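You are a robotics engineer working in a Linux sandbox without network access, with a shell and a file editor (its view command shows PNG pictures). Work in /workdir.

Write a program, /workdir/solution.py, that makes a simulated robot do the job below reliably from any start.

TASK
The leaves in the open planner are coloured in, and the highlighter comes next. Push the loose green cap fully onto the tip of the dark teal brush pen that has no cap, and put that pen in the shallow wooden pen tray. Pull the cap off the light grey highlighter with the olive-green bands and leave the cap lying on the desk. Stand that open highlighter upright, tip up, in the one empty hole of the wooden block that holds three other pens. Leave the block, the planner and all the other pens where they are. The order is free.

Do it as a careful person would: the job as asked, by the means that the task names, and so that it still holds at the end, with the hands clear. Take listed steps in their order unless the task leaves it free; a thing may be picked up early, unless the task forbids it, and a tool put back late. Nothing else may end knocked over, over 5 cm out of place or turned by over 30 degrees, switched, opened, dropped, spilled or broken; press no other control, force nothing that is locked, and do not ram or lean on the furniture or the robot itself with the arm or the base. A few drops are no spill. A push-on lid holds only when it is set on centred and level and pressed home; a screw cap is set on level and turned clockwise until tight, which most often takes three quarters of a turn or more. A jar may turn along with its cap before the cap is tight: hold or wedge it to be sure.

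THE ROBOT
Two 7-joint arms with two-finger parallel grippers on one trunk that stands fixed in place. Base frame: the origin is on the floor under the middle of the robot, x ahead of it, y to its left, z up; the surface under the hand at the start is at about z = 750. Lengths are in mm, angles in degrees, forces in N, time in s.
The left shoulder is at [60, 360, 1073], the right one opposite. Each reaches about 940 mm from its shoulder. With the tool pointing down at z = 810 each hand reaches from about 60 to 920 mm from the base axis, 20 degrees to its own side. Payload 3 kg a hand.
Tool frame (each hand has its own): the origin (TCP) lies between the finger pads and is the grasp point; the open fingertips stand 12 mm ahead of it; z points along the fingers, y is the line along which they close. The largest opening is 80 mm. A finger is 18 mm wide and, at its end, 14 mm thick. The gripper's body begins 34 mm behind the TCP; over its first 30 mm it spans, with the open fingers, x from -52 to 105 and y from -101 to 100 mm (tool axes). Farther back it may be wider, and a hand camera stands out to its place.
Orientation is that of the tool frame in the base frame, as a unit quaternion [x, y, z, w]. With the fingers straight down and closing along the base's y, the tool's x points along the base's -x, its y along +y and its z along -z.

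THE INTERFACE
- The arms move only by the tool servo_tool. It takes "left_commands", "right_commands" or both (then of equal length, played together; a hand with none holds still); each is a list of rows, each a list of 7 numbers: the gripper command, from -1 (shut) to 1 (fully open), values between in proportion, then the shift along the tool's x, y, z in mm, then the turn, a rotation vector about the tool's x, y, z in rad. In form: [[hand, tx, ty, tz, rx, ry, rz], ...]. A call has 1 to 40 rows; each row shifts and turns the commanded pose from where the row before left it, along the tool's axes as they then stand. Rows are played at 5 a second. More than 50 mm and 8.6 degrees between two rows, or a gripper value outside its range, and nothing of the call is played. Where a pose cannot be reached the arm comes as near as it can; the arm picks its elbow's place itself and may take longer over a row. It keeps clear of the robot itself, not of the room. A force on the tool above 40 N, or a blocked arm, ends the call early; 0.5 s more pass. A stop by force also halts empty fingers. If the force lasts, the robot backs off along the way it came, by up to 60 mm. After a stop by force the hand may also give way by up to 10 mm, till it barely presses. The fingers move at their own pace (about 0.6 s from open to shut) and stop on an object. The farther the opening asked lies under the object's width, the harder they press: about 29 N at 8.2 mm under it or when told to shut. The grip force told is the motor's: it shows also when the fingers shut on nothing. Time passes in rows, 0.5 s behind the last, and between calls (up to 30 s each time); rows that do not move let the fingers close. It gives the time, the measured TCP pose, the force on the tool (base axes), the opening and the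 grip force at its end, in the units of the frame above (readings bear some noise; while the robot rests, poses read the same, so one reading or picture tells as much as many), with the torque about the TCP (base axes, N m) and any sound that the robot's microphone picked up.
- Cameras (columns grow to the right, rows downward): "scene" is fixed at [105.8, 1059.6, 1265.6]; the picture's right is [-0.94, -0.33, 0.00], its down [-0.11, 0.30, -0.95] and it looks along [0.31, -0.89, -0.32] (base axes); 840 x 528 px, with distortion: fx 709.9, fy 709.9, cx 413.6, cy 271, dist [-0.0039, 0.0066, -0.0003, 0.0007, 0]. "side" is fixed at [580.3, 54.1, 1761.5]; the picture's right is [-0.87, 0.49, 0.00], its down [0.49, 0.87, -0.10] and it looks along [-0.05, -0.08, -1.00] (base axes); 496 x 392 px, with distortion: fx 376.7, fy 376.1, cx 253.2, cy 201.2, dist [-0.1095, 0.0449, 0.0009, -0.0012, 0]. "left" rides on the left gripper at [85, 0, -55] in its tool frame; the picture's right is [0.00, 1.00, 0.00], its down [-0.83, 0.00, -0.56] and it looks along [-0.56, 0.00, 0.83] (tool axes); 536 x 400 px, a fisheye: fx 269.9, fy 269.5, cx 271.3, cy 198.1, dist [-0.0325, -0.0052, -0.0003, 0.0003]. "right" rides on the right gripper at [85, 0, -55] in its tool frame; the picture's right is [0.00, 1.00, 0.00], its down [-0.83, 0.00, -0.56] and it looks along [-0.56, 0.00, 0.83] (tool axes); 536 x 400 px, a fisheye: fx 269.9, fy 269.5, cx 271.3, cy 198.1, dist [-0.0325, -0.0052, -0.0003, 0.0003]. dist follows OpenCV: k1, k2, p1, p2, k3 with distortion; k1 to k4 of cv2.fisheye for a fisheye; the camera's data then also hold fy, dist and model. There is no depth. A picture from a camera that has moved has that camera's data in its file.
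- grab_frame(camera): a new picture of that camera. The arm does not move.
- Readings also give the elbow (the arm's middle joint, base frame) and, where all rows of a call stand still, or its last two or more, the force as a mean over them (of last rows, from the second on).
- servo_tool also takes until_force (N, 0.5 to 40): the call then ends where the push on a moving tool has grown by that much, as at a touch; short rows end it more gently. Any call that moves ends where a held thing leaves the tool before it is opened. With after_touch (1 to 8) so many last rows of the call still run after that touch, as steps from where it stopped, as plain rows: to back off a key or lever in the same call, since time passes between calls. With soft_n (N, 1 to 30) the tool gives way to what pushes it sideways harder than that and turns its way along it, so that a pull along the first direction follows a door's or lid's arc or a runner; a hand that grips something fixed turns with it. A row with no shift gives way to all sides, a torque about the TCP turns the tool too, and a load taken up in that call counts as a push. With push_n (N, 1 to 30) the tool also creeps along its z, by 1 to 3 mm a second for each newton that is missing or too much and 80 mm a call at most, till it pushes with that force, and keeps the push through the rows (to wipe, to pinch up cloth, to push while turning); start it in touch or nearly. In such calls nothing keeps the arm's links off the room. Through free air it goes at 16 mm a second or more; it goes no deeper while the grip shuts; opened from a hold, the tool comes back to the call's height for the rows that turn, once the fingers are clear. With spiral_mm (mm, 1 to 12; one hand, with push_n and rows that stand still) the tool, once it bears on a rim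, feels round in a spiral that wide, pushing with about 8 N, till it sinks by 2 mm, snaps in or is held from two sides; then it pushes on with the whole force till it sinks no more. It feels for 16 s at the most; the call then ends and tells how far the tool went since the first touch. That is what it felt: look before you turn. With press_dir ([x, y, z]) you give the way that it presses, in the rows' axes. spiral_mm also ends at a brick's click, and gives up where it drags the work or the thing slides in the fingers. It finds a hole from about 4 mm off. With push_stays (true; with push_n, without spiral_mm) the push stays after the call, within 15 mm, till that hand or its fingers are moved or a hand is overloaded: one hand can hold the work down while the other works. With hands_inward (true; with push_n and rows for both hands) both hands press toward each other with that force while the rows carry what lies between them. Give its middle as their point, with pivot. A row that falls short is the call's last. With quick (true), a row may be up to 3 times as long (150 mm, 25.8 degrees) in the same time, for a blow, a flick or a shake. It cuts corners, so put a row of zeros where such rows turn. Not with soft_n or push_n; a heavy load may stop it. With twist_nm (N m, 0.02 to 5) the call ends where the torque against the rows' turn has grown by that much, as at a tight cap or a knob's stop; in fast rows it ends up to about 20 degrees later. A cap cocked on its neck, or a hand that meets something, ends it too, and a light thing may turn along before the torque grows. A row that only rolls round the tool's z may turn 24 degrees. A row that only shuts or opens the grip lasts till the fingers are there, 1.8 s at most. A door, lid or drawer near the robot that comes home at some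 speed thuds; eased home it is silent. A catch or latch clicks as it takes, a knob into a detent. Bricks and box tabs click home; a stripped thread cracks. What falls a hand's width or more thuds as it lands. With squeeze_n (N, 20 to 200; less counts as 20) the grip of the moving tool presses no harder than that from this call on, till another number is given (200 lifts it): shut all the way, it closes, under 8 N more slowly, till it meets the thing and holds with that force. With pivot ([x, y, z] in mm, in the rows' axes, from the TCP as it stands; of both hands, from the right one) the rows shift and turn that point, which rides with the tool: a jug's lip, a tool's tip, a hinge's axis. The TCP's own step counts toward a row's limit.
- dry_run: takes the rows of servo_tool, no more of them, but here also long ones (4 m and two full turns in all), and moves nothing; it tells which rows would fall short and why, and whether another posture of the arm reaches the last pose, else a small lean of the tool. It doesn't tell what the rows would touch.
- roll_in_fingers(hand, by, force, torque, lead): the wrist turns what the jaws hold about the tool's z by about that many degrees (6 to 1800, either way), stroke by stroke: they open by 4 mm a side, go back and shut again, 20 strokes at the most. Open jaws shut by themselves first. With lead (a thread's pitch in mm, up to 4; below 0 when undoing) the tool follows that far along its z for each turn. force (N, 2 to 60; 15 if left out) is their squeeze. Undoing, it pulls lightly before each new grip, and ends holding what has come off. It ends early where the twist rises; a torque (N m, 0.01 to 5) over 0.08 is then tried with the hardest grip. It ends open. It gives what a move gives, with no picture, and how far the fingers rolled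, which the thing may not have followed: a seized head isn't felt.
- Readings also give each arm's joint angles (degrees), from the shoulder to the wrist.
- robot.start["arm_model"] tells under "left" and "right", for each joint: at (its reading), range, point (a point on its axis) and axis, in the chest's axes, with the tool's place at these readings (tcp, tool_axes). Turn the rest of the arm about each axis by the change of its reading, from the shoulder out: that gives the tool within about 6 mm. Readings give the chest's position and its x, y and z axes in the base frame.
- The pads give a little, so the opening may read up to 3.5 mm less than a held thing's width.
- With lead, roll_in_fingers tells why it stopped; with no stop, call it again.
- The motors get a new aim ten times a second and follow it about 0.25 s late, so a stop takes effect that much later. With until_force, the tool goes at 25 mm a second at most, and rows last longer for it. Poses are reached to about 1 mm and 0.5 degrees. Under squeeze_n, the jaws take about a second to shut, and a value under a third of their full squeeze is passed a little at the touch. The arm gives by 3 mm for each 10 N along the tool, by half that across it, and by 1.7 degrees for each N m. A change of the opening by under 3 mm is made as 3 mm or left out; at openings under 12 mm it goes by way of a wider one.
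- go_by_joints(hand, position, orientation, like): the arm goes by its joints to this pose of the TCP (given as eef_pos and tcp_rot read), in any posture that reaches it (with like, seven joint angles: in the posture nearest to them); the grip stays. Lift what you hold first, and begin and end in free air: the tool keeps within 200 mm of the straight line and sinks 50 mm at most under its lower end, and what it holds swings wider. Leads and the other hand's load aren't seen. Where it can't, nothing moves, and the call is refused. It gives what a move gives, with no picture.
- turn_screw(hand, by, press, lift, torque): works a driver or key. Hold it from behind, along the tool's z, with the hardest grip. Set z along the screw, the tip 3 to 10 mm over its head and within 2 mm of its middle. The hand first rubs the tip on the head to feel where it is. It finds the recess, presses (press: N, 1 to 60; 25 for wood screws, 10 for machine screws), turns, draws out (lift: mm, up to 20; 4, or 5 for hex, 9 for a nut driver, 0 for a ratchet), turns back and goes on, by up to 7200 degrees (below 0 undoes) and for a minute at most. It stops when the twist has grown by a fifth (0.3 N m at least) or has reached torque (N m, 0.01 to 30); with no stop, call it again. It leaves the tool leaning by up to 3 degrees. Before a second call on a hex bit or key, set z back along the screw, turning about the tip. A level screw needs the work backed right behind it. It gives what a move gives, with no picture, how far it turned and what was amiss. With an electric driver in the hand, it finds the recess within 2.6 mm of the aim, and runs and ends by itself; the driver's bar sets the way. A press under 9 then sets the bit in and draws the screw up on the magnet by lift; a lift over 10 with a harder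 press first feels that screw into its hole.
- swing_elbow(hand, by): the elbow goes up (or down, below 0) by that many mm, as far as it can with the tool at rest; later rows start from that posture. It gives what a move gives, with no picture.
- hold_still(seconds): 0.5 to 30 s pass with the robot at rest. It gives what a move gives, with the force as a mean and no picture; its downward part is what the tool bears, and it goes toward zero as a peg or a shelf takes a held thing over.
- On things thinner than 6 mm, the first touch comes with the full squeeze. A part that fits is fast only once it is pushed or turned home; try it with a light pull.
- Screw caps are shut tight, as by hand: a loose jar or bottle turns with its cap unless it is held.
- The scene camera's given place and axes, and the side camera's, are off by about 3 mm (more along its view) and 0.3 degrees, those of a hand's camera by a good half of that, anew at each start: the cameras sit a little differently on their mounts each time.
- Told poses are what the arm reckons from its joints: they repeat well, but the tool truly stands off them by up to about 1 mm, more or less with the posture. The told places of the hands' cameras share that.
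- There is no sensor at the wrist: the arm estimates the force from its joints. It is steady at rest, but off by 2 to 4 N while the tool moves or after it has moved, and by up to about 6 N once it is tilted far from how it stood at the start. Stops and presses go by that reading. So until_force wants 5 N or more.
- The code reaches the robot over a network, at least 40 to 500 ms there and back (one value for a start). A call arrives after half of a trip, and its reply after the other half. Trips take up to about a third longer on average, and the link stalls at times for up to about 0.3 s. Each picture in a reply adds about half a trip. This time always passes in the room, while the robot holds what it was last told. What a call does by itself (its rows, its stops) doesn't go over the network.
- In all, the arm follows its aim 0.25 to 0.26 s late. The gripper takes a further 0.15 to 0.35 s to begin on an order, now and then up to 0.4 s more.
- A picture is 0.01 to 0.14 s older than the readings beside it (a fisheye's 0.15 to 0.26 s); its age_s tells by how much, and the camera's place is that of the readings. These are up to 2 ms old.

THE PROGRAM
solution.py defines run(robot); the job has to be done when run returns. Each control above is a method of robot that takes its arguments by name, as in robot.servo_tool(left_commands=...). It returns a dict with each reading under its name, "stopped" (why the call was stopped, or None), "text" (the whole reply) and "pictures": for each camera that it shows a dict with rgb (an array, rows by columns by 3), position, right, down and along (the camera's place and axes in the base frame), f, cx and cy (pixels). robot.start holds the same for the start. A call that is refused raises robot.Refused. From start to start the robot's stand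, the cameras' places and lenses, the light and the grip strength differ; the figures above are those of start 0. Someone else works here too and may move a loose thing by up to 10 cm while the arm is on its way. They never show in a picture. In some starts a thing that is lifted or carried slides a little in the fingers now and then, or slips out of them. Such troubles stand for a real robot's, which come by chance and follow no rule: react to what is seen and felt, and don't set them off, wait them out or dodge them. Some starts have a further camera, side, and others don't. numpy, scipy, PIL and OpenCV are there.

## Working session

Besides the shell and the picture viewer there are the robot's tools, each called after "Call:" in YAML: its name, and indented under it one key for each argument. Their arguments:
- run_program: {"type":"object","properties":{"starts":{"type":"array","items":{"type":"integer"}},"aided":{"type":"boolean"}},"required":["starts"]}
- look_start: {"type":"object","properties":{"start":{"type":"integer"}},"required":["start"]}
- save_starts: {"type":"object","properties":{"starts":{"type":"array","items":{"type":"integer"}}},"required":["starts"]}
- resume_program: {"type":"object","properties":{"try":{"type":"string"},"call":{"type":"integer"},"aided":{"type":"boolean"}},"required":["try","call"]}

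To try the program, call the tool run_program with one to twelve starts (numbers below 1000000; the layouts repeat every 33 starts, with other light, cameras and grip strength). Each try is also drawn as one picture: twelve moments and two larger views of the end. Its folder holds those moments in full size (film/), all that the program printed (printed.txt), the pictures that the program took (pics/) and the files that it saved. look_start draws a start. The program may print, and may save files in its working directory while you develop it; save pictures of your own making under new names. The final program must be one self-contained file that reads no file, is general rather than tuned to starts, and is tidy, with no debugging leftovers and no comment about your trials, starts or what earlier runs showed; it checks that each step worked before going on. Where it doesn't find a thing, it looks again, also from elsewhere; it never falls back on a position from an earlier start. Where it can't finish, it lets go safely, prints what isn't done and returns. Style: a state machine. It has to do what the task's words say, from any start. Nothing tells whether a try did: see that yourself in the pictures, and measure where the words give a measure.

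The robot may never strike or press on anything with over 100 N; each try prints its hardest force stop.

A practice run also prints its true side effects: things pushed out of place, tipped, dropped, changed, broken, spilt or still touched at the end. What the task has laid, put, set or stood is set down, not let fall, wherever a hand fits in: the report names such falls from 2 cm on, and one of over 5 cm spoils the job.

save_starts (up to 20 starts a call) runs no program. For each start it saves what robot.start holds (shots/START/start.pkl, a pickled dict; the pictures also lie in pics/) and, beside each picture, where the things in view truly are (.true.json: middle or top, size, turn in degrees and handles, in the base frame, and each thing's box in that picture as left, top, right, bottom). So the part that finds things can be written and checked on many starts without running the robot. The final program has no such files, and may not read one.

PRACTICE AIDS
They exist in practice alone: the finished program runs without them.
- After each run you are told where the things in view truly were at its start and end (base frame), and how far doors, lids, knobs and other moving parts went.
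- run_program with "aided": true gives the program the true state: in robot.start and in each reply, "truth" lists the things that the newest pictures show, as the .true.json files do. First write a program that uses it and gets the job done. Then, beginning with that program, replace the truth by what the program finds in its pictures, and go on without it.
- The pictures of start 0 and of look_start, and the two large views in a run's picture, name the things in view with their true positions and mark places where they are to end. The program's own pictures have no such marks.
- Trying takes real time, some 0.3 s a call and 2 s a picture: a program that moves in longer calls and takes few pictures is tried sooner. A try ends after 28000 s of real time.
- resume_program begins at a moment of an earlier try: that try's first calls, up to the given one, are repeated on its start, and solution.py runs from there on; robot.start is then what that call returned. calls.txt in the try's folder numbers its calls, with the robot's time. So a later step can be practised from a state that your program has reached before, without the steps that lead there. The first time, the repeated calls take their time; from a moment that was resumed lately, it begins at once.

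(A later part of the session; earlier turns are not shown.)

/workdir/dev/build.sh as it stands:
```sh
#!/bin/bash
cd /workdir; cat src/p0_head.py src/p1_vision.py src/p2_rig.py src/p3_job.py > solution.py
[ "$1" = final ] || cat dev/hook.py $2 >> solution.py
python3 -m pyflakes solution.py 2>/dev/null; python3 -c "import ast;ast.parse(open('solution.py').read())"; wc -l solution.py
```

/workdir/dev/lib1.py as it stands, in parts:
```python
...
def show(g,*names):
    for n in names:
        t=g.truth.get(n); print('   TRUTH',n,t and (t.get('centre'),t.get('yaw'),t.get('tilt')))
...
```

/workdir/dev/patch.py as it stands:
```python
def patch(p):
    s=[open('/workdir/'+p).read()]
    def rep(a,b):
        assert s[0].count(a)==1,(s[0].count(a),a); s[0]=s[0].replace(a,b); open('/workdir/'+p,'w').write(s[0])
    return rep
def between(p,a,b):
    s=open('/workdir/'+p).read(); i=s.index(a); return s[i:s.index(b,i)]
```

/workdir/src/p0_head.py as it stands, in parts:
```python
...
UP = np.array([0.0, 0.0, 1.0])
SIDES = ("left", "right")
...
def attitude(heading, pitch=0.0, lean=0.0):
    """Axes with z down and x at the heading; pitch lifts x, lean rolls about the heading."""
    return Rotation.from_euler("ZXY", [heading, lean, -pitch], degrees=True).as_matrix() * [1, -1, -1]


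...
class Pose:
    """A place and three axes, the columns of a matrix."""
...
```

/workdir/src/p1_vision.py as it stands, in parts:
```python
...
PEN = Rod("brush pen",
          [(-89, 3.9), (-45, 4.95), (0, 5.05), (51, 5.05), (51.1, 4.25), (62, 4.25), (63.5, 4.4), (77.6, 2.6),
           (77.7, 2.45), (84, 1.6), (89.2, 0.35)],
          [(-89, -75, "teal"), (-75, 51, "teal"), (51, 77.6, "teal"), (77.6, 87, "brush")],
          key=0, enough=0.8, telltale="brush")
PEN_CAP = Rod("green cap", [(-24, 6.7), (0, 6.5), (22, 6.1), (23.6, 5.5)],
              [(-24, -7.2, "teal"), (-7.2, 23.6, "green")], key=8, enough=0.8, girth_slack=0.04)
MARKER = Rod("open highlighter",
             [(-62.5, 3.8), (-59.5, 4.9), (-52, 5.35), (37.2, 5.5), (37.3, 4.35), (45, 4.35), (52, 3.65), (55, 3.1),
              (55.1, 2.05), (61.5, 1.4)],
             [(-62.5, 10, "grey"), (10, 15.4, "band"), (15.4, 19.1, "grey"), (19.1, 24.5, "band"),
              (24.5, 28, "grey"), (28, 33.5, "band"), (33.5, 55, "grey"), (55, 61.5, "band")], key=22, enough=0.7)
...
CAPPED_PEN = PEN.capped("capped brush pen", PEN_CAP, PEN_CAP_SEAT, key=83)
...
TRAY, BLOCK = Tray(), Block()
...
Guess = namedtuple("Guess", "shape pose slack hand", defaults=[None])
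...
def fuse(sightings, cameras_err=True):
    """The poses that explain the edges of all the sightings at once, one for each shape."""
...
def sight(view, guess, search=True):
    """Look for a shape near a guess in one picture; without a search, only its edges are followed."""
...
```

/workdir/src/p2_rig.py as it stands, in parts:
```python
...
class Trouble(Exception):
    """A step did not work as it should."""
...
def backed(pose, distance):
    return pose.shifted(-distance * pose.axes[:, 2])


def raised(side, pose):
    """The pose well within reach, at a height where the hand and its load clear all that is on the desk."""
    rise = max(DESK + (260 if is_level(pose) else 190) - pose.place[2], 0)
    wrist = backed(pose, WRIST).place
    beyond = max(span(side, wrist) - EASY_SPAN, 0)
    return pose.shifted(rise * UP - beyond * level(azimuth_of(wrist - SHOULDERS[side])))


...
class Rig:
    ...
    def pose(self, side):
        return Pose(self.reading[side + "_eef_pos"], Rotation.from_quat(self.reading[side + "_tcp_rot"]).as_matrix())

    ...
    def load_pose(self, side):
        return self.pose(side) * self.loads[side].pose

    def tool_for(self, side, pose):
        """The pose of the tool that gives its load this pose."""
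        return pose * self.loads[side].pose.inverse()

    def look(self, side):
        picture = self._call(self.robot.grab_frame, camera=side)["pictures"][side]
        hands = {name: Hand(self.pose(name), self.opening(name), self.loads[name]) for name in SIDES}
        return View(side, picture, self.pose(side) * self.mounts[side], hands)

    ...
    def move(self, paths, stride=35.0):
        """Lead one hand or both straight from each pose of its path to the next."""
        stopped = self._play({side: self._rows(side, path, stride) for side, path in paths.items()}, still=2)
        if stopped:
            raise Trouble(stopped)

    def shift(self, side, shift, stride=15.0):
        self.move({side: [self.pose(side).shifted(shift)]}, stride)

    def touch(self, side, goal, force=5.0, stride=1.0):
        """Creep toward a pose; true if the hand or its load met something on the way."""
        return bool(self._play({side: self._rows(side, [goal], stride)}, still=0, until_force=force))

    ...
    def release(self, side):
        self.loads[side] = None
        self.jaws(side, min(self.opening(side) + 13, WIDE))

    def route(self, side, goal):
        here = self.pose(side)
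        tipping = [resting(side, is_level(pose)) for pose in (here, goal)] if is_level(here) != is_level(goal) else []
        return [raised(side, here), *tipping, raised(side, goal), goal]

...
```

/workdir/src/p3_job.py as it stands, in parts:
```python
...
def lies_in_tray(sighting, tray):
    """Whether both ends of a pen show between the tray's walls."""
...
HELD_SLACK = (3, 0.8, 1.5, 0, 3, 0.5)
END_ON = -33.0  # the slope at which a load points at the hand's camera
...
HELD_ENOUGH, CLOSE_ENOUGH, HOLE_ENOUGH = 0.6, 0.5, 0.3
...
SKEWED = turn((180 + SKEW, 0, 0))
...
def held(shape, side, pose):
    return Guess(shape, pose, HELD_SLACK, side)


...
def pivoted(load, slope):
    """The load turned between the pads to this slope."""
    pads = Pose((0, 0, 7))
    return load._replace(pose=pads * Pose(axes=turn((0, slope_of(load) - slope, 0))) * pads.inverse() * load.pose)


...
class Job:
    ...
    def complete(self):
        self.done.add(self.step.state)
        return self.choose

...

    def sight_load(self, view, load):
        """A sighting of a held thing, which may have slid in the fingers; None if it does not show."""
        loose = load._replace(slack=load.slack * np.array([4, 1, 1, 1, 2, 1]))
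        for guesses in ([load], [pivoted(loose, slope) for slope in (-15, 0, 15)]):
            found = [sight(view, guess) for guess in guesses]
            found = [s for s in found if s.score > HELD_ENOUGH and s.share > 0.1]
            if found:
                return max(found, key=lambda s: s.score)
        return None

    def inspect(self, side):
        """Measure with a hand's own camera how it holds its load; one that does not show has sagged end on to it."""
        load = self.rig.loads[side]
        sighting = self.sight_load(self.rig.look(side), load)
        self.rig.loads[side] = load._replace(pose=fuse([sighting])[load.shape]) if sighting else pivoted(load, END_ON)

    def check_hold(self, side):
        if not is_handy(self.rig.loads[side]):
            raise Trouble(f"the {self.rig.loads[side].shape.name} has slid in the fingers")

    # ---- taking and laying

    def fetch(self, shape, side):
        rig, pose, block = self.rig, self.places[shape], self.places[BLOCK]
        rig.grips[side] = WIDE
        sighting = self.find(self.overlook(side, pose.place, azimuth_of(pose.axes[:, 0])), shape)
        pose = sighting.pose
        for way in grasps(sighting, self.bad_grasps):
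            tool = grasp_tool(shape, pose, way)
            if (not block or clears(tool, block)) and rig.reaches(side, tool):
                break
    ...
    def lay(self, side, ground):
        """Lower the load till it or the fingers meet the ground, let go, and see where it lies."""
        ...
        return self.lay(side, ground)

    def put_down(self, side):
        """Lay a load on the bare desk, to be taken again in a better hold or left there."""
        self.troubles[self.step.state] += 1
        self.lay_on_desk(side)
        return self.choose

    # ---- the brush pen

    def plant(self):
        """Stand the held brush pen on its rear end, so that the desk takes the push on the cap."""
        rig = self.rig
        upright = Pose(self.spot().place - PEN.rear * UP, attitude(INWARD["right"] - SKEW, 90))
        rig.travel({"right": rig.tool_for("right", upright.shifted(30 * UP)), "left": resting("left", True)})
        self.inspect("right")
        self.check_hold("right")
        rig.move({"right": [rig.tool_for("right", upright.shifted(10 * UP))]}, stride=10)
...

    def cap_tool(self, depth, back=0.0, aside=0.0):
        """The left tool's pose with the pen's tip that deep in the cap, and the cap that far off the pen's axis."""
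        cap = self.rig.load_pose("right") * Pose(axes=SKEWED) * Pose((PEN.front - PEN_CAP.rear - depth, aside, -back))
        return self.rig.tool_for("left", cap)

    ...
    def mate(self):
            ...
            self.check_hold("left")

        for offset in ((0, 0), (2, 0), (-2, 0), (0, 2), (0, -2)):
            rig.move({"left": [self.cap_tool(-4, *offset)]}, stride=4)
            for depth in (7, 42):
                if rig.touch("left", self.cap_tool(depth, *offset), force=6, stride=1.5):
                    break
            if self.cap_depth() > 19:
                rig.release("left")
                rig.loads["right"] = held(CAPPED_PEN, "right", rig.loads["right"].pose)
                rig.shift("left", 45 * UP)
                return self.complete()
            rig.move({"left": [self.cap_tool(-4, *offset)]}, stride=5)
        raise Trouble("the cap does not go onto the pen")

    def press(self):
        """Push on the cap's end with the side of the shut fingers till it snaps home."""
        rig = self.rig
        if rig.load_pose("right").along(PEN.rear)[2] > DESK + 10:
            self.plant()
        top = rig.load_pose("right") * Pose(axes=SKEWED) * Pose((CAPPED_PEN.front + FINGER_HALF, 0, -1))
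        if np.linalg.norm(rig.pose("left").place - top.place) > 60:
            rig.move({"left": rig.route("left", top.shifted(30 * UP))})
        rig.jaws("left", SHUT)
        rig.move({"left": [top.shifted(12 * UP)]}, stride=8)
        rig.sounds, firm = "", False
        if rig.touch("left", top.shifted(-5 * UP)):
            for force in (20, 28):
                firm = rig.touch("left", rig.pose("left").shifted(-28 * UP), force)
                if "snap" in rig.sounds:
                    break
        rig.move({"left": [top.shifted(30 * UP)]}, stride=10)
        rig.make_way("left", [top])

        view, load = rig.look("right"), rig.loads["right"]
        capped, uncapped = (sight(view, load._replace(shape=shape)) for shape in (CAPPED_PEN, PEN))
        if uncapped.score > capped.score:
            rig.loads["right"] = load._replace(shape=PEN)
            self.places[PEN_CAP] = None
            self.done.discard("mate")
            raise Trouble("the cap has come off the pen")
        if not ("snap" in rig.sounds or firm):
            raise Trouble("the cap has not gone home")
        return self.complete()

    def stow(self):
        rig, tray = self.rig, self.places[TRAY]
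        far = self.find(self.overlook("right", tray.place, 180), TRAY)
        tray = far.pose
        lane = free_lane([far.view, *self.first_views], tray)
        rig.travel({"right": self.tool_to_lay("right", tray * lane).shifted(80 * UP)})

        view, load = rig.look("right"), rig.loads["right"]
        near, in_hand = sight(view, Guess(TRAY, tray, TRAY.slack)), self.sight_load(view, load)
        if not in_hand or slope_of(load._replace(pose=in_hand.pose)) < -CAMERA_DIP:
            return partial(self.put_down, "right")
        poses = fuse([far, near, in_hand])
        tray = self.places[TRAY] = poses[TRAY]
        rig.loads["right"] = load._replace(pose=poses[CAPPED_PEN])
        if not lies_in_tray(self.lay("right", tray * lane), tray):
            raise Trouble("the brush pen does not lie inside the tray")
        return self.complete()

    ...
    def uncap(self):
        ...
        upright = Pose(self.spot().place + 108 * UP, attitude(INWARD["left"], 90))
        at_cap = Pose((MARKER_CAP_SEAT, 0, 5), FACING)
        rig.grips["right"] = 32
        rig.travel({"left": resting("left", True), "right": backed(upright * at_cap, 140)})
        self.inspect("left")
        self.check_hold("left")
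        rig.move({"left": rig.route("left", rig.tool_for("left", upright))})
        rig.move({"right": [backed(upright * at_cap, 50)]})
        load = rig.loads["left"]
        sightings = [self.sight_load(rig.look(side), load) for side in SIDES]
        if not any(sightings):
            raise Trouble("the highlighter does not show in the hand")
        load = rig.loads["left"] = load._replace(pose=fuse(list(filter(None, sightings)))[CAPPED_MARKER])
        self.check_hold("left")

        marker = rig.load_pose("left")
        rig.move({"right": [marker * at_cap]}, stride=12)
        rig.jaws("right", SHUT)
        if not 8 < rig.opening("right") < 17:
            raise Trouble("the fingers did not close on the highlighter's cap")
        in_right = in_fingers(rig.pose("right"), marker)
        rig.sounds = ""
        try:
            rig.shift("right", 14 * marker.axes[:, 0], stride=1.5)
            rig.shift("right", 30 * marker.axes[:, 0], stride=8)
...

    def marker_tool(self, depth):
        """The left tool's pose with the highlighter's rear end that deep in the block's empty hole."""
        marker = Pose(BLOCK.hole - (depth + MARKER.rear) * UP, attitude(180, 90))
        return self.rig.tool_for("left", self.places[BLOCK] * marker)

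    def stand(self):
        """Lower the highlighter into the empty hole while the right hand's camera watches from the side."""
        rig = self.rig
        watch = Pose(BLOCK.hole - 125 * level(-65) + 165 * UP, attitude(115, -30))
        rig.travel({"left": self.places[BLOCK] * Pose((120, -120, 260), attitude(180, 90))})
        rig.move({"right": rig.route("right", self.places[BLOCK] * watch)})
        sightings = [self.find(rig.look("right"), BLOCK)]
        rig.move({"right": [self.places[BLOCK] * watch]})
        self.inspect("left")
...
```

```bash
cd /workdir && rm -rf src_020 && cp -r src src_020 && cat > /tmp/p.py <<'EOF'
exec(open('/workdir/dev/patch.py').read())
P='src/p3_job.py'; rep=patch(P)

rep(between(P,'    def sight_load(self','    def check_hold('), '''    def sight_load(self, view, load):
        """A sighting of a held thing, which may have slid in the fingers; None if it does not show."""
        loose = load._replace(slack=load.slack * np.array([4, 1, 1, 1, 2, 1]))
        for guesses, least_share in (([load], 0.05), ([pivoted(loose, slope) for slope in (-15, 0, 15)], 0.15)):
            found = [sight(view, guess) for guess in guesses]
            found = [s for s in found if s.score > HELD_ENOUGH and s.share > least_share]
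            if found:
                return max(found, key=lambda s: s.score)
        return None

    def adopt(self, sightings):
        """Take over the poses that fit these sightings best, for things in a hand and on the desk alike."""
        sightings = list(filter(None, sightings))
        poses = fuse(sightings)
        for shape, _, _, side in (s.guess for s in sightings):
            if side:
                self.rig.loads[side] = held(shape, side, poses[shape])
            else:
                self.places[shape] = poses[shape]

    def inspect(self, side):
        """Measure with a hand's own camera how it holds its load; one that does not show has sagged end on to it."""
        load = self.rig.loads[side]
        sighting = self.sight_load(self.rig.look(side), load)
        if sighting:
            self.adopt([sighting])
        else:
            self.rig.loads[side] = pivoted(load, END_ON)

''')

rep('''    # ---- the brush pen
''','''    def insert(self, tool_at, most, least):
        """Lower the left hand's load till it bears; where that comes too soon, it is on a rim and tries beside it."""
        rig = self.rig
        for offset in ((0, 0), (2, 0), (-2, 0), (0, 2), (0, -2)):
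            rig.move({"left": [tool_at(-4, offset)]}, stride=4)
            for depth in (7, most):
                if rig.touch("left", tool_at(depth, offset), force=6, stride=1.5):
                    break
            if rig.pose("left").place[2] < tool_at(least, offset).place[2]:
                return True
            rig.move({"left": [tool_at(-4, offset)]}, stride=5)
        return False

    # ---- the brush pen
''')

rep(between(P,'    def cap_tool(self','    def press(self'), '''    def cap_tool(self, depth, offset=(0, 0)):
        """The left tool's pose with the pen's tip that deep in the cap, which is set back and aside by the offset."""
        back, aside = offset
        cap = self.rig.load_pose("right") * Pose(axes=SKEWED) * Pose((PEN.front - PEN_CAP.rear - depth, aside, -back))
        return self.rig.tool_for("left", cap)

    def mate(self):
        """Measure pen and cap side by side and one over the other, then lower the cap onto the tip."""
        rig = self.rig
        self.plant()
        rig.move({"left": rig.route("left", self.cap_tool(-10, (130, 0)))})
        loads, sightings = dict(rig.loads), []
        loads["right"] = loads["right"]._replace(slack=(0.8, *HELD_SLACK[1:]))
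        for stops in (((38, (60, 16)), (38, (32, 16))), ((-8, (32, 16)), (-8, (0, 0)))):
            rig.move({"left": [self.cap_tool(*stop) for stop in stops]}, stride=12)
            views = [rig.look(side) for side in SIDES]
            sightings += [self.sight_load(view, loads[side]) for view in views for side in SIDES]
            if not all(sightings[-2:]):
                self.inspect("left")
                raise Trouble("the cap and the pen's tip do not show")
            self.adopt(sightings)
            self.check_hold("left")

        if not self.insert(self.cap_tool, most=42, least=19):
            raise Trouble("the cap does not go onto the pen")
        rig.release("left")
        rig.loads["right"] = rig.loads["right"]._replace(shape=CAPPED_PEN)
        rig.shift("left", 45 * UP)
        return self.complete()

''')

rep(between(P,'        poses = fuse([far, near, in_hand])','            raise Trouble("the brush pen does not lie inside'), '''        self.adopt([far, near, in_hand])
        if not lies_in_tray(self.lay("right", self.places[TRAY] * lane), self.places[TRAY]):
''')

rep(between(P,'        load = rig.loads["left"]\n        sightings = [self.sight_load(rig.look(side), load)','        rig.move({"right": [marker * at_cap]}'), '''        sightings = [self.sight_load(rig.look(side), rig.loads["left"]) for side in SIDES]
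        if not any(sightings):
            raise Trouble("the highlighter does not show in the hand")
        self.adopt(sightings)
        self.check_hold("left")

        load, marker = rig.loads["left"], rig.load_pose("left")
''')

rep(between(P,'    def marker_tool(self','    def stand(self'), '''    def marker_tool(self, depth, offset=(0, 0)):
        """The left tool's pose with the highlighter's rear end that deep in the block's empty hole."""
        marker = Pose(BLOCK.hole + (*offset, -depth - MARKER.rear), attitude(180, 90))
        return self.rig.tool_for("left", self.places[BLOCK] * marker)

''')

rep(between(P,'        load = rig.loads["left"]\n        for depth in (-45, -7):','        rig.release("left")\n        rig.move({"left": [backed(rig.pose("left"), 60)]}'), '''        load = rig.loads["left"]._replace(slack=(3, 0.8, 3, 0, 3, 0.5))
        rig.move({"left": [raised("left", self.marker_tool(-45))]}, stride=20)
        for depth in (-45, -7):
            rig.move({"left": [self.marker_tool(depth)]}, stride=20)
            views = [rig.look(side) for side in SIDES]
            block = sight(views[1], Guess(BLOCK, self.places[BLOCK], BLOCK.slack))
            found = [self.sight_load(view, load) for view in views]
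            if block.score < BLOCK.enough - 0.2 or not any(found):
                raise Trouble("the highlighter and the hole do not show")
            sightings += [block, *found]
            self.adopt(sightings)
            self.check_hold("left")
        self.adopt([*sightings, sight(views[0], Guess(BLOCK, self.places[BLOCK], BLOCK.slack), search=False)])

        if not self.insert(self.marker_tool, most=BLOCK.depth + 5, least=BLOCK.depth - 10):
            rig.move({"left": [self.marker_tool(-20)]}, stride=8)
            raise Trouble("the highlighter does not go into the hole")
        marker = rig.load_pose("left")
''')
EOF
python3 /tmp/p.py && dev/build.sh dev && cat dev/ev2.py
```

```text
1438 solution.py
# stand: error of the marker's rear end against the hole, by the fused estimate and by the truth
exec(open('/workdir/dev/t0.py').read())
import re
def good(view,load):
    s=sight(view,load); return s if s.score>0.6 and s.share>0.05 else None
out={}
for run in sys.argv[1:]:
    L=open(f'/workdir/runs/{run}/printed.txt').read(); L=L[L.index(' STAND'):]
    ns=[int(x) for x in re.findall(r'see  v(\d+)r wooden block',L)][:3]
    v0=V(run,ns[0]); B=v0.T['marker stand']; B=Pose((*B['centre'][:2],DESK),turn(B['yaw']*UP))
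    for mode in ('old','left','left+z'):
        S=[sight(v0,Guess(BLOCK,B,BLOCK.slack))]; P=S[0].pose; ld=V(run,ns[1]).hands['left'].load
        if mode=='left+z': ld=ld._replace(slack=(3,0.8,3,0,3,0.5))
        for n in ns[1:]:
            vs=[V(run,n-1),V(run,n)]
            S+=filter(None,[sight(vs[1],Guess(BLOCK,P,BLOCK.slack))]+[good(v,ld) for v in vs])
            po=fuse(S); P=po[BLOCK]
        if mode!='old':
            s=sight(vs[0],Guess(BLOCK,P,BLOCK.slack),False); po=fuse(S+[s]); P=po[BLOCK]
        M=vs[0].hands['left'].pose*po[MARKER]; t=vs[0].T['olive highlighter']
        est=M.place-P.outer(BLOCK.hole); true=np.array(t['centre'])-B.outer(BLOCK.hole)
        out.setdefault(mode,[]).append(est-true); print(run,mode,est-true,'rear',M.along(MARKER.rear)[:2]-P.outer(BLOCK.hole)[:2],t['tilt'],len(s.edges.points) if mode!='old' else '')
for m,e in out.items(): print(m,np.mean(e,0),np.std(e,0),np.abs(e).max(0))
```

Call:
run_program:
  starts: [40,41,42,43,44,45,46,47,48,49,50,51]
  aided: true

```text
start 40: the program ran to its end; ended at 292 s after 125 calls; force stops 0; side effects: none; picture: runs/021_start40/film.png
truly, at the start (base frame, mm): sage brush pen middle [768.0, -154.0, 767.0], turned 13.0 degrees; pen tray top [450.0, -200.0, 755.0], turned -90.0 degrees; olive highlighter middle [418.0, 50.0, 756.0], turned -90.0 degrees; marker stand's hole top [520.0, 206.0, 754.0], turned 90.0 degrees; blush highlighter cap middle [521.0, 180.0, 872.0], turned -180.0 degrees; sepia fineliner cap middle [521.0, 154.0, 872.0], turned -180.0 degrees; black fineliner cap middle [521.0, 128.0, 872.0], turned -180.0 degrees; blush highlighter middle [520.0, 180.0, 816.0], turned -180.0 degrees; sepia fineliner middle [520.0, 154.0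, 816.0], turned -180.0 degrees; black fineliner middle [520.0, 128.0, 816.0], turned -180.0 degrees; marker stand middle [520.0, 167.0, 779.0], turned 90.0 degrees; sand brush pen middle [561.0, 280.0, 755.0], turned 90.0 degrees; sand pen cap middle [485.0, 280.0, 756.0], turned 90.0 degrees; binder clip lever middle [701.0, 131.0, 765.0], turned to 32.9 degrees (shut 0.0, open 67.0); ochre brush pen middle [561.0, 330.0, 755.0], turned 90.0 degrees; brick pen cap middle [520.0, -217.0, 761.0], turned -90.0 degrees
truly, at the end (base frame, mm): sage brush pen middle [455.0, -269.0, 761.0], turned 105.0 degrees; pen tray top [450.0, -200.0, 755.0], turned -90.0 degrees; olive highlighter middle [519.0, 206.0, 816.0], turned 0.0 degrees; olive highlighter cap middle [644.0, -254.0, 755.0], turned 88.0 degrees; rose brush pen middle [717.0, -267.0, 755.0], turned 154.0 degrees; black fineliner cap middle [521.0, 128.0, 872.0], turned -180.0 degrees; sepia fineliner cap middle [521.0, 154.0, 872.0], turned 180.0 degrees; rose pen cap middle [751.0, -199.0, 756.0], turned 154.0 degrees; brick pen cap middle [520.0, -217.0, 761.0], turned -90.0 degrees; blush highlighter cap middle [521.0, 180.0, 872.0], turned 180.0 degrees; mist pen cap middle [522.0, -197.0, 761.0], turned -90.0 degrees; cocoa pen cap middle [521.0, -176.0, 761.0], turned -90.0 degrees; binder clip lever middle [701.0, 131.0, 765.0], turned to 32.0 degrees (shut 0.0, open 67.0); sky pen cap middle [520.0, -156.0, 761.0], turned -90.0 degrees; left calendar page middle [727.0, 66.0, 762.0], its own corners [[609.0, 96.0, 764.0], [653.0, -34.0, 759.0], [847.0, 35.0, 759.0], [799.0, 164.0, 764.0]], 100% lying open; planner cover middle [726.0, 68.0, 757.0], turned to 177.9 degrees (shut 0.0, open 180.0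)
truly, parts that move: binder clip lever turns from 0 (shut) to 67 (open) degrees: 32.9 at the start, 32 to 32.9 on the way, 32 at the end; binder clip lever turns from 0 (shut) to 67 (open) degrees: 32.9 at the start, 32 to 32.9 on the way, 32 at the end; binder clip lever turns from 0 (shut) to 68 (open) degrees: 31.4 at the start, 31.4 to 31.4 on the way, 31.4 at the end; planner cover turns from 0 (shut) to 180 (open) degrees: 177.9 at the start, 177.9 to 177.9 on the way, 177.9 at the end; label printer's power key slides from 0 (shut) to 2 (open) mm: -0 at the start, -0 to -0 on the way, -0 at the end; binder clip lever turns from 0 (shut) to 68 (open) degrees: 31.4 at the start, 31.4 to 31.4 on the way, 31.4 at the end
8.8 c120 touch left True at [520.8 214.8 837.2] off [0.7 0.  6.5]
    280.7 c121 jaws left 23 22.8 0.2
    see  v39r open highlighter  0.69/1.0 [518.3 207.  814. ] az28 el85 err[-0.7  1.  -2. ]
282.6 c123 WITHDRAW
                                                                                                                                                                                                                                                                                                                                                                                                                                                                                                                                                                                                                                                                                                                                                                                                                                                                                                                                                                                                                                                                                                                                                                                                                                                                                                                                                                                                                                                                                                       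                                                                                                                                                                                                                                                                                                                                                                                                                                                                                                                                                                                                                                                                                                                                                                                 
END 291.4 c125 {} ['lay_cap', 'mate', 'press', 'stand', 'stow', 'uncap', 'withdraw']

start 41: the program ran to its end; ended at 273 s after 126 calls; force stops 0; side effects: none; picture: runs/021_start41/film.png
truly, at the start (base frame, mm): sage brush pen middle [768.0, -104.0, 767.0], turned 13.0 degrees; pen tray top [450.0, -150.0, 755.0], turned -90.0 degrees; olive highlighter middle [418.0, 100.0, 756.0], turned -90.0 degrees; marker stand's hole top [520.0, 256.0, 754.0], turned 90.0 degrees; blush highlighter cap middle [521.0, 230.0, 872.0], turned -180.0 degrees; sepia fineliner cap middle [521.0, 204.0, 872.0], turned -180.0 degrees; black fineliner cap middle [521.0, 178.0, 872.0], turned -180.0 degrees; blush highlighter middle [520.0, 230.0, 816.0], turned -180.0 degrees; sepia fineliner middle [520.0, 204.0, 816.0], turned -180.0 degrees; black fineliner middle [520.0, 178.0, 816.0], turned -180.0 degrees; marker stand middle [520.0, 217.0, 779.0], turned 90.0 degrees; brick pen cap middle [520.0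, -167.0, 761.0], turned -90.0 degrees; mist pen cap middle [522.0, -147.0, 761.0], turned -90.0 degrees; cocoa pen cap middle [521.0, -126.0, 761.0], turned -90.0 degrees; rose brush pen middle [717.0, -217.0, 755.0], turned 154.0 degrees; sky pen cap middle [520.0, -106.0, 761.0], turned -90.0 degrees
truly, at the end (base frame, mm): sage brush pen middle [453.0, -217.0, 761.0], turned 106.0 degrees; pen tray top [450.0, -150.0, 755.0], turned -90.0 degrees; olive highlighter middle [520.0, 257.0, 816.0], turned -1.0 degrees; marker stand's hole top [520.0, 256.0, 754.0], turned 90.0 degrees; olive highlighter cap middle [640.0, -245.0, 755.0], turned 90.0 degrees; rose brush pen middle [717.0, -217.0, 755.0], turned 154.0 degrees; black fineliner cap middle [521.0, 178.0, 872.0], turned 180.0 degrees; sepia fineliner cap middle [521.0, 204.0, 872.0], turned 180.0 degrees; eraser middle [580.0, -420.0, 756.0], turned -70.0 degrees; brick pen cap middle [520.0, -167.0, 761.0], turned -90.0 degrees; rose pen cap middle [751.0, -149.0, 756.0], turned 154.0 degrees; left calendar page middle [727.0, 116.0, 762.0], its own corners [[609.0, 146.0, 764.0], [653.0, 16.0, 759.0], [847.0, 85.0, 759.0], [799.0, 214.0, 764.0]], 100% lying open; blush highlighter cap middle [521.0, 230.0, 872.0], turned 180.0 degrees; mist pen cap middle [522.0, -147.0, 761.0], turned -90.0 degrees; planner cover middle [726.0, 118.0, 757.0], turned to 177.9 degrees (shut 0.0, open 180.0); binder clip lever middle [702.0, 181.0, 765.0], turned to 32.2 degrees (shut 0.0, open 67.0)
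truly, parts that move: binder clip lever turns from 0 (shut) to 67 (open) degrees: 32.9 at the start, 32.8 to 33.8 on the way, 33.1 at the end; planner cover turns from 0 (shut) to 180 (open) degrees: 177.9 at the start, 177.9 to 177.9 on the way, 177.9 at the end; binder clip lever turns from 0 (shut) to 68 (open) degrees: 31.4 at the start, 31.4 to 31.4 on the way, 31.4 at the end; binder clip lever turns from 0 (shut) to 67 (open) degrees: 32.9 at the start, 32.2 to 32.9 on the way, 32.2 at the end; label printer's power key slides from 0 (shut) to 2 (open) mm: -0 at the start, -0 to -0 on the way, -0 at the end
 c121 touch left True at [519.9 264.2 834.5] off [ 0.  -0.   5.7]
    261.9 c122 jaws left 23 22.9 0.1
    see  v39r open highlighter  0.73/1.0 [521.2 256.6 815.3] az22 el89 err[ 1.2 -0.4 -0.7]
263.7 c124 WITHDRAW
                                                                                                                                                                                                                                                                                                                                                                                                                                                                                                                                                                                                                                                                                                                                                                                                                                                                                                                                                                                                                                                                                                                                                                                                                                                                                                                                                                                                                                                                                                                                                                                                                          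                                                                                                                                                                                                                                                                                                                                                                                                                                                                                                                                                                                                                                                              
END 272.6 c126 {} ['lay_cap', 'mate', 'press', 'stand', 'stow', 'uncap', 'withdraw']

start 42: the program ran to its end; ended at 354 s after 153 calls; force stops 0; side effects: none; picture: runs/021_start42/film.png
truly, at the start (base frame, mm): sage brush pen middle [818.0, -104.0, 767.0], turned 13.0 degrees; pen tray top [500.0, -150.0, 755.0], turned -90.0 degrees; olive highlighter middle [468.0, 100.0, 756.0], turned -90.0 degrees; marker stand's hole top [570.0, 256.0, 754.0], turned 90.0 degrees; blush highlighter cap middle [571.0, 230.0, 872.0], turned -180.0 degrees; sepia fineliner cap middle [571.0, 204.0, 872.0], turned -180.0 degrees; black fineliner cap middle [571.0, 178.0, 872.0], turned -180.0 degrees; blush highlighter middle [570.0, 230.0, 816.0], turned -180.0 degrees; sepia fineliner middle [570.0, 204.0, 816.0], turned -180.0 degrees; black fineliner middle [570.0, 178.0, 816.0], turned -180.0 degrees; marker stand middle [570.0, 217.0, 779.0], turned 90.0 degrees; sand pen cap middle [535.0, 330.0, 756.0], turned 90.0 degrees; brick pen cap middle [570.0, -167.0, 761.0], turned -90.0 degrees; brick brush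 pen middle [495.0, -167.0, 760.0], turned -90.0 degrees; mist pen cap middle [572.0, -147.0, 761.0], turned -90.0 degrees; mist brush pen middle [497.0, -147.0, 760.0], turned -90.0 degrees
truly, at the end (base frame, mm): sage brush pen middle [505.0, -220.0, 761.0], turned 105.0 degrees; pen tray top [500.0, -150.0, 755.0], turned -90.0 degrees; olive highlighter middle [571.0, 256.0, 816.0], turned 0.0 degrees; marker stand's hole top [570.0, 257.0, 754.0], turned 90.0 degrees; olive highlighter cap middle [643.0, -246.0, 755.0], turned -151.0 degrees; black fineliner cap middle [571.0, 179.0, 872.0], turned 180.0 degrees; sepia fineliner cap middle [571.0, 205.0, 872.0], turned 180.0 degrees; blush highlighter cap middle [571.0, 231.0, 872.0], turned 180.0 degrees; rose brush pen middle [767.0, -217.0, 755.0], turned 154.0 degrees; brick pen cap middle [570.0, -167.0, 761.0], turned -90.0 degrees; eraser middle [630.0, -420.0, 756.0], turned -70.0 degrees; mist pen cap middle [572.0, -147.0, 761.0], turned -90.0 degrees; black fineliner middle [570.0, 179.0, 816.0], turned 180.0 degrees; cocoa pen cap middle [571.0, -126.0, 761.0], turned -90.0 degrees; sepia fineliner middle [570.0, 205.0, 816.0], turned 180.0 degrees; sky pen cap middle [570.0, -106.0, 761.0], turned -90.0 degrees
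truly, parts that move: binder clip lever turns from 0 (shut) to 67 (open) degrees: 32.9 at the start, 32.3 to 33.5 on the way, 32.3 at the end; planner cover turns from 0 (shut) to 180 (open) degrees: 177.9 at the start, 177.9 to 177.9 on the way, 177.9 at the end; binder clip lever turns from 0 (shut) to 67 (open) degrees: 32.9 at the start, 32.5 to 33.8 on the way, 32.8 at the end; binder clip lever turns from 0 (shut) to 68 (open) degrees: 31.4 at the start, 31.4 to 31.4 on the way, 31.4 at the end; binder clip lever turns from 0 (shut) to 68 (open) degrees: 31.4 at the start, 31.4 to 31.4 on the way, 31.4 at the end; label printer's power key slides from 0 (shut) to 2 (open) mm: -0 at the start, -0 to -0 on the way, -0 at the end
touch left True at [570.7 267.2 838.7] off [0.7 0.1 6.1]
    343.0 c149 jaws left 22 22.7 0.1
    see  v51r open highlighter  0.63/1.0 [573.4 256.6 814. ] az37 el88 err[ 2.4  0.6 -2. ]
345.1 c151 WITHDRAW
                                                                                                                                                                                                                                                                                                                                                                                                                                                                                                                                                                                                                                                                                                                                                                                                                                                                                                                                                                                                                                                                                                                                                                                                                                                                                                                                                                                                                                                                                                          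                                                                                                                                                                                                                                                                                                                                                                                                                                                                                                                                                                                                                                                                                                                                                                              
END 353.9 c153 {'mate': 1} ['lay_cap', 'mate', 'press', 'stand', 'stow', 'uncap', 'withdraw']

start 43: the program ran to its end; ended at 281 s after 125 calls; force stops 0; side effects: none; picture: runs/021_start43/film.png
truly, at the start (base frame, mm): sage brush pen middle [768.0, -154.0, 767.0], turned 13.0 degrees; pen tray top [450.0, -200.0, 755.0], turned -90.0 degrees; olive highlighter middle [418.0, 50.0, 756.0], turned -90.0 degrees; marker stand's hole top [520.0, 206.0, 754.0], turned 90.0 degrees; blush highlighter cap middle [521.0, 180.0, 872.0], turned -180.0 degrees; sepia fineliner cap middle [521.0, 154.0, 872.0], turned -180.0 degrees; black fineliner cap middle [521.0, 128.0, 872.0], turned -180.0 degrees; blush highlighter middle [520.0, 180.0, 816.0], turned -180.0 degrees; brick pen cap middle [520.0, -217.0, 761.0], turned -90.0 degrees; mist pen cap middle [522.0, -197.0, 761.0], turned -90.0 degrees; cocoa pen cap middle [521.0, -176.0, 761.0], turned -90.0 degrees; sepia fineliner middle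 [520.0, 154.0, 816.0], turned -180.0 degrees; sky pen cap middle [520.0, -156.0, 761.0], turned -90.0 degrees; rose brush pen middle [717.0, -267.0, 755.0], turned 154.0 degrees; plum pen cap middle [522.0, -135.0, 761.0], turned -90.0 degrees; black fineliner middle [520.0, 128.0, 816.0], turned -180.0 degrees
truly, at the end (base frame, mm): sage brush pen middle [456.0, -271.0, 761.0], turned 105.0 degrees; pen tray top [450.0, -200.0, 755.0], turned -90.0 degrees; olive highlighter middle [519.0, 207.0, 816.0], turned 0.0 degrees; marker stand's hole top [519.0, 207.0, 754.0], turned 90.0 degrees; olive highlighter cap middle [649.0, -254.0, 755.0], turned 90.0 degrees; rose brush pen middle [717.0, -267.0, 755.0], turned 154.0 degrees; black fineliner cap middle [521.0, 128.0, 872.0], turned -180.0 degrees; sepia fineliner cap middle [521.0, 155.0, 872.0], turned -180.0 degrees; rose pen cap middle [751.0, -199.0, 756.0], turned 154.0 degrees; brick pen cap middle [520.0, -217.0, 761.0], turned -90.0 degrees; blush highlighter cap middle [521.0, 181.0, 872.0], turned -180.0 degrees; mist pen cap middle [522.0, -197.0, 761.0], turned -90.0 degrees; cocoa pen cap middle [521.0, -176.0, 761.0], turned -90.0 degrees; binder clip lever middle [701.0, 131.0, 765.0], turned to 32.2 degrees (shut 0.0, open 67.0); sky pen cap middle [520.0, -156.0, 761.0], turned -90.0 degrees; left calendar page middle [727.0, 66.0, 762.0], its own corners [[609.0, 96.0, 764.0], [653.0, -34.0, 759.0], [847.0, 35.0, 759.0], [799.0, 164.0, 764.0]], 100% lying open
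truly, parts that move: binder clip lever turns from 0 (shut) to 67 (open) degrees: 32.9 at the start, 32.3 to 33.9 on the way, 32.3 at the end; binder clip lever turns from 0 (shut) to 68 (open) degrees: 31.4 at the start, 31.4 to 31.4 on the way, 31.4 at the end; planner cover turns from 0 (shut) to 180 (open) degrees: 177.9 at the start, 177.9 to 177.9 on the way, 177.9 at the end; binder clip lever turns from 0 (shut) to 67 (open) degrees: 32.5 at the start, 32.2 to 32.5 on the way, 32.2 at the end
120 touch left True at [519.2 216.6 832.7] off [-0.2  0.4  4.8]
    270.3 c121 jaws left 23 22.8 0.0
    see  v39r open highlighter  0.55/1.0 [522.9 205.9 812.5] az-169 el89 err[ 3.9 -1.1 -3.5]
272.4 c123 WITHDRAW
                                                                                                                                                                                                                                                                                                                                                                                                                                                                                                                                                                                                                                                                                                                                                                                                                                                                                                                                                                                                                                                                                                                                                                                                                                                                                                                                                                                                                                                                                                                                                                                                                                                                                                                                              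                                                                                                                                                                                                                                                                                                                                                                                                                                                                                                                                          
END 281.3 c125 {} ['lay_cap', 'mate', 'press', 'stand', 'stow', 'uncap', 'withdraw']

start 44: the program ran to its end; ended at 347 s after 139 calls; force stops 0; side effects: none; picture: runs/021_start44/film.png
truly, at the start (base frame, mm): sage brush pen middle [768.0, -104.0, 767.0], turned 13.0 degrees; pen tray top [450.0, -150.0, 755.0], turned -90.0 degrees; olive highlighter middle [418.0, 100.0, 756.0], turned -90.0 degrees; marker stand's hole top [520.0, 256.0, 754.0], turned 90.0 degrees; blush highlighter cap middle [521.0, 230.0, 872.0], turned 180.0 degrees; sepia fineliner cap middle [521.0, 204.0, 872.0], turned 180.0 degrees; black fineliner cap middle [521.0, 178.0, 872.0], turned 180.0 degrees; blush highlighter middle [520.0, 230.0, 816.0], turned 180.0 degrees; sepia fineliner middle [520.0, 204.0, 816.0], turned 180.0 degrees; black fineliner middle [520.0, 178.0, 816.0], turned 180.0 degrees; marker stand middle [520.0, 217.0, 779.0], turned 90.0 degrees; rose brush pen middle [717.0, -217.0, 755.0], turned 154.0 degrees; rose pen cap middle [751.0, -149.0, 756.0], turned 154.0 degrees; sand brush pen middle [561.0, 330.0, 755.0], turned 90.0 degrees; brick pen cap middle [520.0, -167.0, 761.0], turned -90.0 degrees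; sand pen cap middle [485.0, 330.0, 756.0], turned 90.0 degrees
truly, at the end (base frame, mm): sage brush pen middle [454.0, -220.0, 761.0], turned 106.0 degrees; pen tray top [450.0, -150.0, 755.0], turned -90.0 degrees; olive highlighter middle [522.0, 257.0, 816.0], turned 0.0 degrees; marker stand's hole top [520.0, 257.0, 754.0], turned 90.0 degrees; olive highlighter cap middle [646.0, -252.0, 755.0], turned 87.0 degrees; rose brush pen middle [717.0, -217.0, 755.0], turned 154.0 degrees; black fineliner cap middle [521.0, 179.0, 872.0], turned 180.0 degrees; sepia fineliner cap middle [521.0, 205.0, 872.0], turned 180.0 degrees; eraser middle [580.0, -420.0, 756.0], turned -70.0 degrees; brick pen cap middle [520.0, -167.0, 761.0], turned -90.0 degrees; rose pen cap middle [751.0, -149.0, 756.0], turned 154.0 degrees; left calendar page middle [727.0, 116.0, 762.0], its own corners [[609.0, 146.0, 764.0], [653.0, 15.0, 759.0], [847.0, 84.0, 759.0], [799.0, 213.0, 764.0]], 100% lying open; blush highlighter cap middle [521.0, 230.0, 872.0], turned 180.0 degrees; mist pen cap middle [522.0, -147.0, 761.0], turned -90.0 degrees; planner cover middle [726.0, 118.0, 757.0], turned to 177.9 degrees (shut 0.0, open 180.0); binder clip lever middle [702.0, 180.0, 765.0], turned to 32.2 degrees (shut 0.0, open 67.0)
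truly, parts that move: binder clip lever turns from 0 (shut) to 67 (open) degrees: 32.9 at the start, 32.8 to 33.7 on the way, 33.2 at the end; planner cover turns from 0 (shut) to 180 (open) degrees: 177.9 at the start, 177.9 to 177.9 on the way, 177.9 at the end; binder clip lever turns from 0 (shut) to 68 (open) degrees: 31.4 at the start, 31.4 to 31.4 on the way, 31.4 at the end; binder clip lever turns from 0 (shut) to 67 (open) degrees: 32.9 at the start, 32 to 33.1 on the way, 32.2 at the end; label printer's power key slides from 0 (shut) to 2 (open) mm: -0 at the start, -0 to -0 on the way, -0 at the end
touch left True at [520.9 265.8 836.4] off [0.7 0.7 6.1]
    334.4 c135 jaws left 23 22.8 0.0
    see  v43r open highlighter  0.76/1.0 [521.2 256.1 815.8] az33 el88 err[-0.8 -0.9 -0.2]
336.7 c137 WITHDRAW
                                                                                                                                                                                                                                                                                                                                                                                                                                                                                                                                                                                                                                                                                                                                                                                                                                                                                                                                                                                                                                                                                                                                                                                                                                                                                                                                                                                                                                                                                                                                                                                                                                     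                                                                                                                                                                                                                                                                                                                                                                                                                                                                                                                                                                                                                                                   
END 346.7 c139 {'mate': 1} ['lay_cap', 'mate', 'press', 'stand', 'stow', 'uncap', 'withdraw']

start 45: the program ran to its end; ended at 315 s after 127 calls; force stops 0; side effects: none; picture: runs/021_start45/film.png
truly, at the start (base frame, mm): sage brush pen middle [818.0, -104.0, 767.0], turned 13.0 degrees; pen tray top [500.0, -150.0, 755.0], turned -90.0 degrees; olive highlighter middle [468.0, 100.0, 756.0], turned -90.0 degrees; marker stand's hole top [570.0, 256.0, 754.0], turned 90.0 degrees; blush highlighter cap middle [571.0, 230.0, 872.0], turned 180.0 degrees; sepia fineliner cap middle [571.0, 204.0, 872.0], turned 180.0 degrees; black fineliner cap middle [571.0, 178.0, 872.0], turned 180.0 degrees; mist brush pen middle [496.0, -147.0, 760.0], turned -90.0 degrees; cocoa brush pen middle [495.0, -126.0, 760.0], turned -90.0 degrees; brick brush pen middle [494.0, -167.0, 760.0], turned -90.0 degrees; mist pen cap middle [572.0, -147.0, 761.0], turned -90.0 degrees; brick pen cap middle [570.0, -167.0, 761.0], turned -90.0 degrees; cocoa pen cap middle [571.0, -126.0, 761.0], turned -90.0 degrees; sky brush pen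 middle [494.0, -106.0, 760.0], turned -90.0 degrees; sky pen cap middle [570.0, -106.0, 761.0], turned -90.0 degrees; pen tray middle [500.0, -150.0, 758.0], turned -90.0 degrees
truly, at the end (base frame, mm): sage brush pen middle [505.0, -221.0, 761.0], turned 105.0 degrees; pen tray top [500.0, -150.0, 755.0], turned -90.0 degrees; olive highlighter middle [571.0, 256.0, 816.0], turned -3.0 degrees; marker stand's hole top [570.0, 256.0, 754.0], turned 90.0 degrees; olive highlighter cap middle [642.0, -248.0, 755.0], turned -148.0 degrees; black fineliner cap middle [571.0, 178.0, 872.0], turned 180.0 degrees; sepia fineliner cap middle [571.0, 204.0, 872.0], turned 180.0 degrees; blush highlighter cap middle [571.0, 230.0, 872.0], turned 180.0 degrees; rose brush pen middle [767.0, -217.0, 755.0], turned 154.0 degrees; brick pen cap middle [570.0, -167.0, 761.0], turned -90.0 degrees; eraser middle [630.0, -420.0, 756.0], turned -70.0 degrees; mist pen cap middle [572.0, -147.0, 761.0], turned -90.0 degrees; black fineliner middle [570.0, 178.0, 816.0], turned 180.0 degrees; cocoa pen cap middle [571.0, -126.0, 761.0], turned -90.0 degrees; sepia fineliner middle [570.0, 204.0, 816.0], turned 180.0 degrees; sky pen cap middle [570.0, -106.0, 761.0], turned -90.0 degrees
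truly, parts that move: binder clip lever turns from 0 (shut) to 67 (open) degrees: 32.9 at the start, 32.2 to 33.7 on the way, 32.2 at the end; planner cover turns from 0 (shut) to 180 (open) degrees: 177.9 at the start, 177.9 to 178 on the way, 177.9 at the end; binder clip lever turns from 0 (shut) to 67 (open) degrees: 32.9 at the start, 32.9 to 32.9 on the way, 32.9 at the end; binder clip lever turns from 0 (shut) to 68 (open) degrees: 31.4 at the start, 31.4 to 31.4 on the way, 31.4 at the end; binder clip lever turns from 0 (shut) to 68 (open) degrees: 31.4 at the start, 31.4 to 31.4 on the way, 31.4 at the end; binder clip lever turns from 0 (shut) to 67 (open) degrees: 32.3 at the start, 32.3 to 33.4 on the way, 33.4 at the end; label printer's power key slides from 0 (shut) to 2 (open) mm: -0 at the start, -0 to -0 on the way, -0 at the end
0.9 c122 touch left True at [570.7 264.  834.7] off [1.1 0.2 5.9]
    303.0 c123 jaws left 23 22.9 0.1
    see  v39r open highlighter  0.55/1.0 [572.7 256.2 812.6] az36 el89 err[ 1.7  0.2 -3.4]
305.2 c125 WITHDRAW
                                                                                                                                                                                                                                                                                                                                                                                                                                                                                                                                                                                                                                                                                                                                                                                                                                                                                                                                                                                                                                                                                                                                                                                                                                                                                                                                                                          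                                                                                                                                                                                                                                                                                                                                                                                                                                                                                                                                                                                                                                                                                                                                                                                                                                                                                                              
END 314.8 c127 {} ['lay_cap', 'mate', 'press', 'stand', 'stow', 'uncap', 'withdraw']

start 46: the program ran to its end; ended at 278 s after 125 calls; force stops 0; side effects: none; picture: runs/021_start46/film.png
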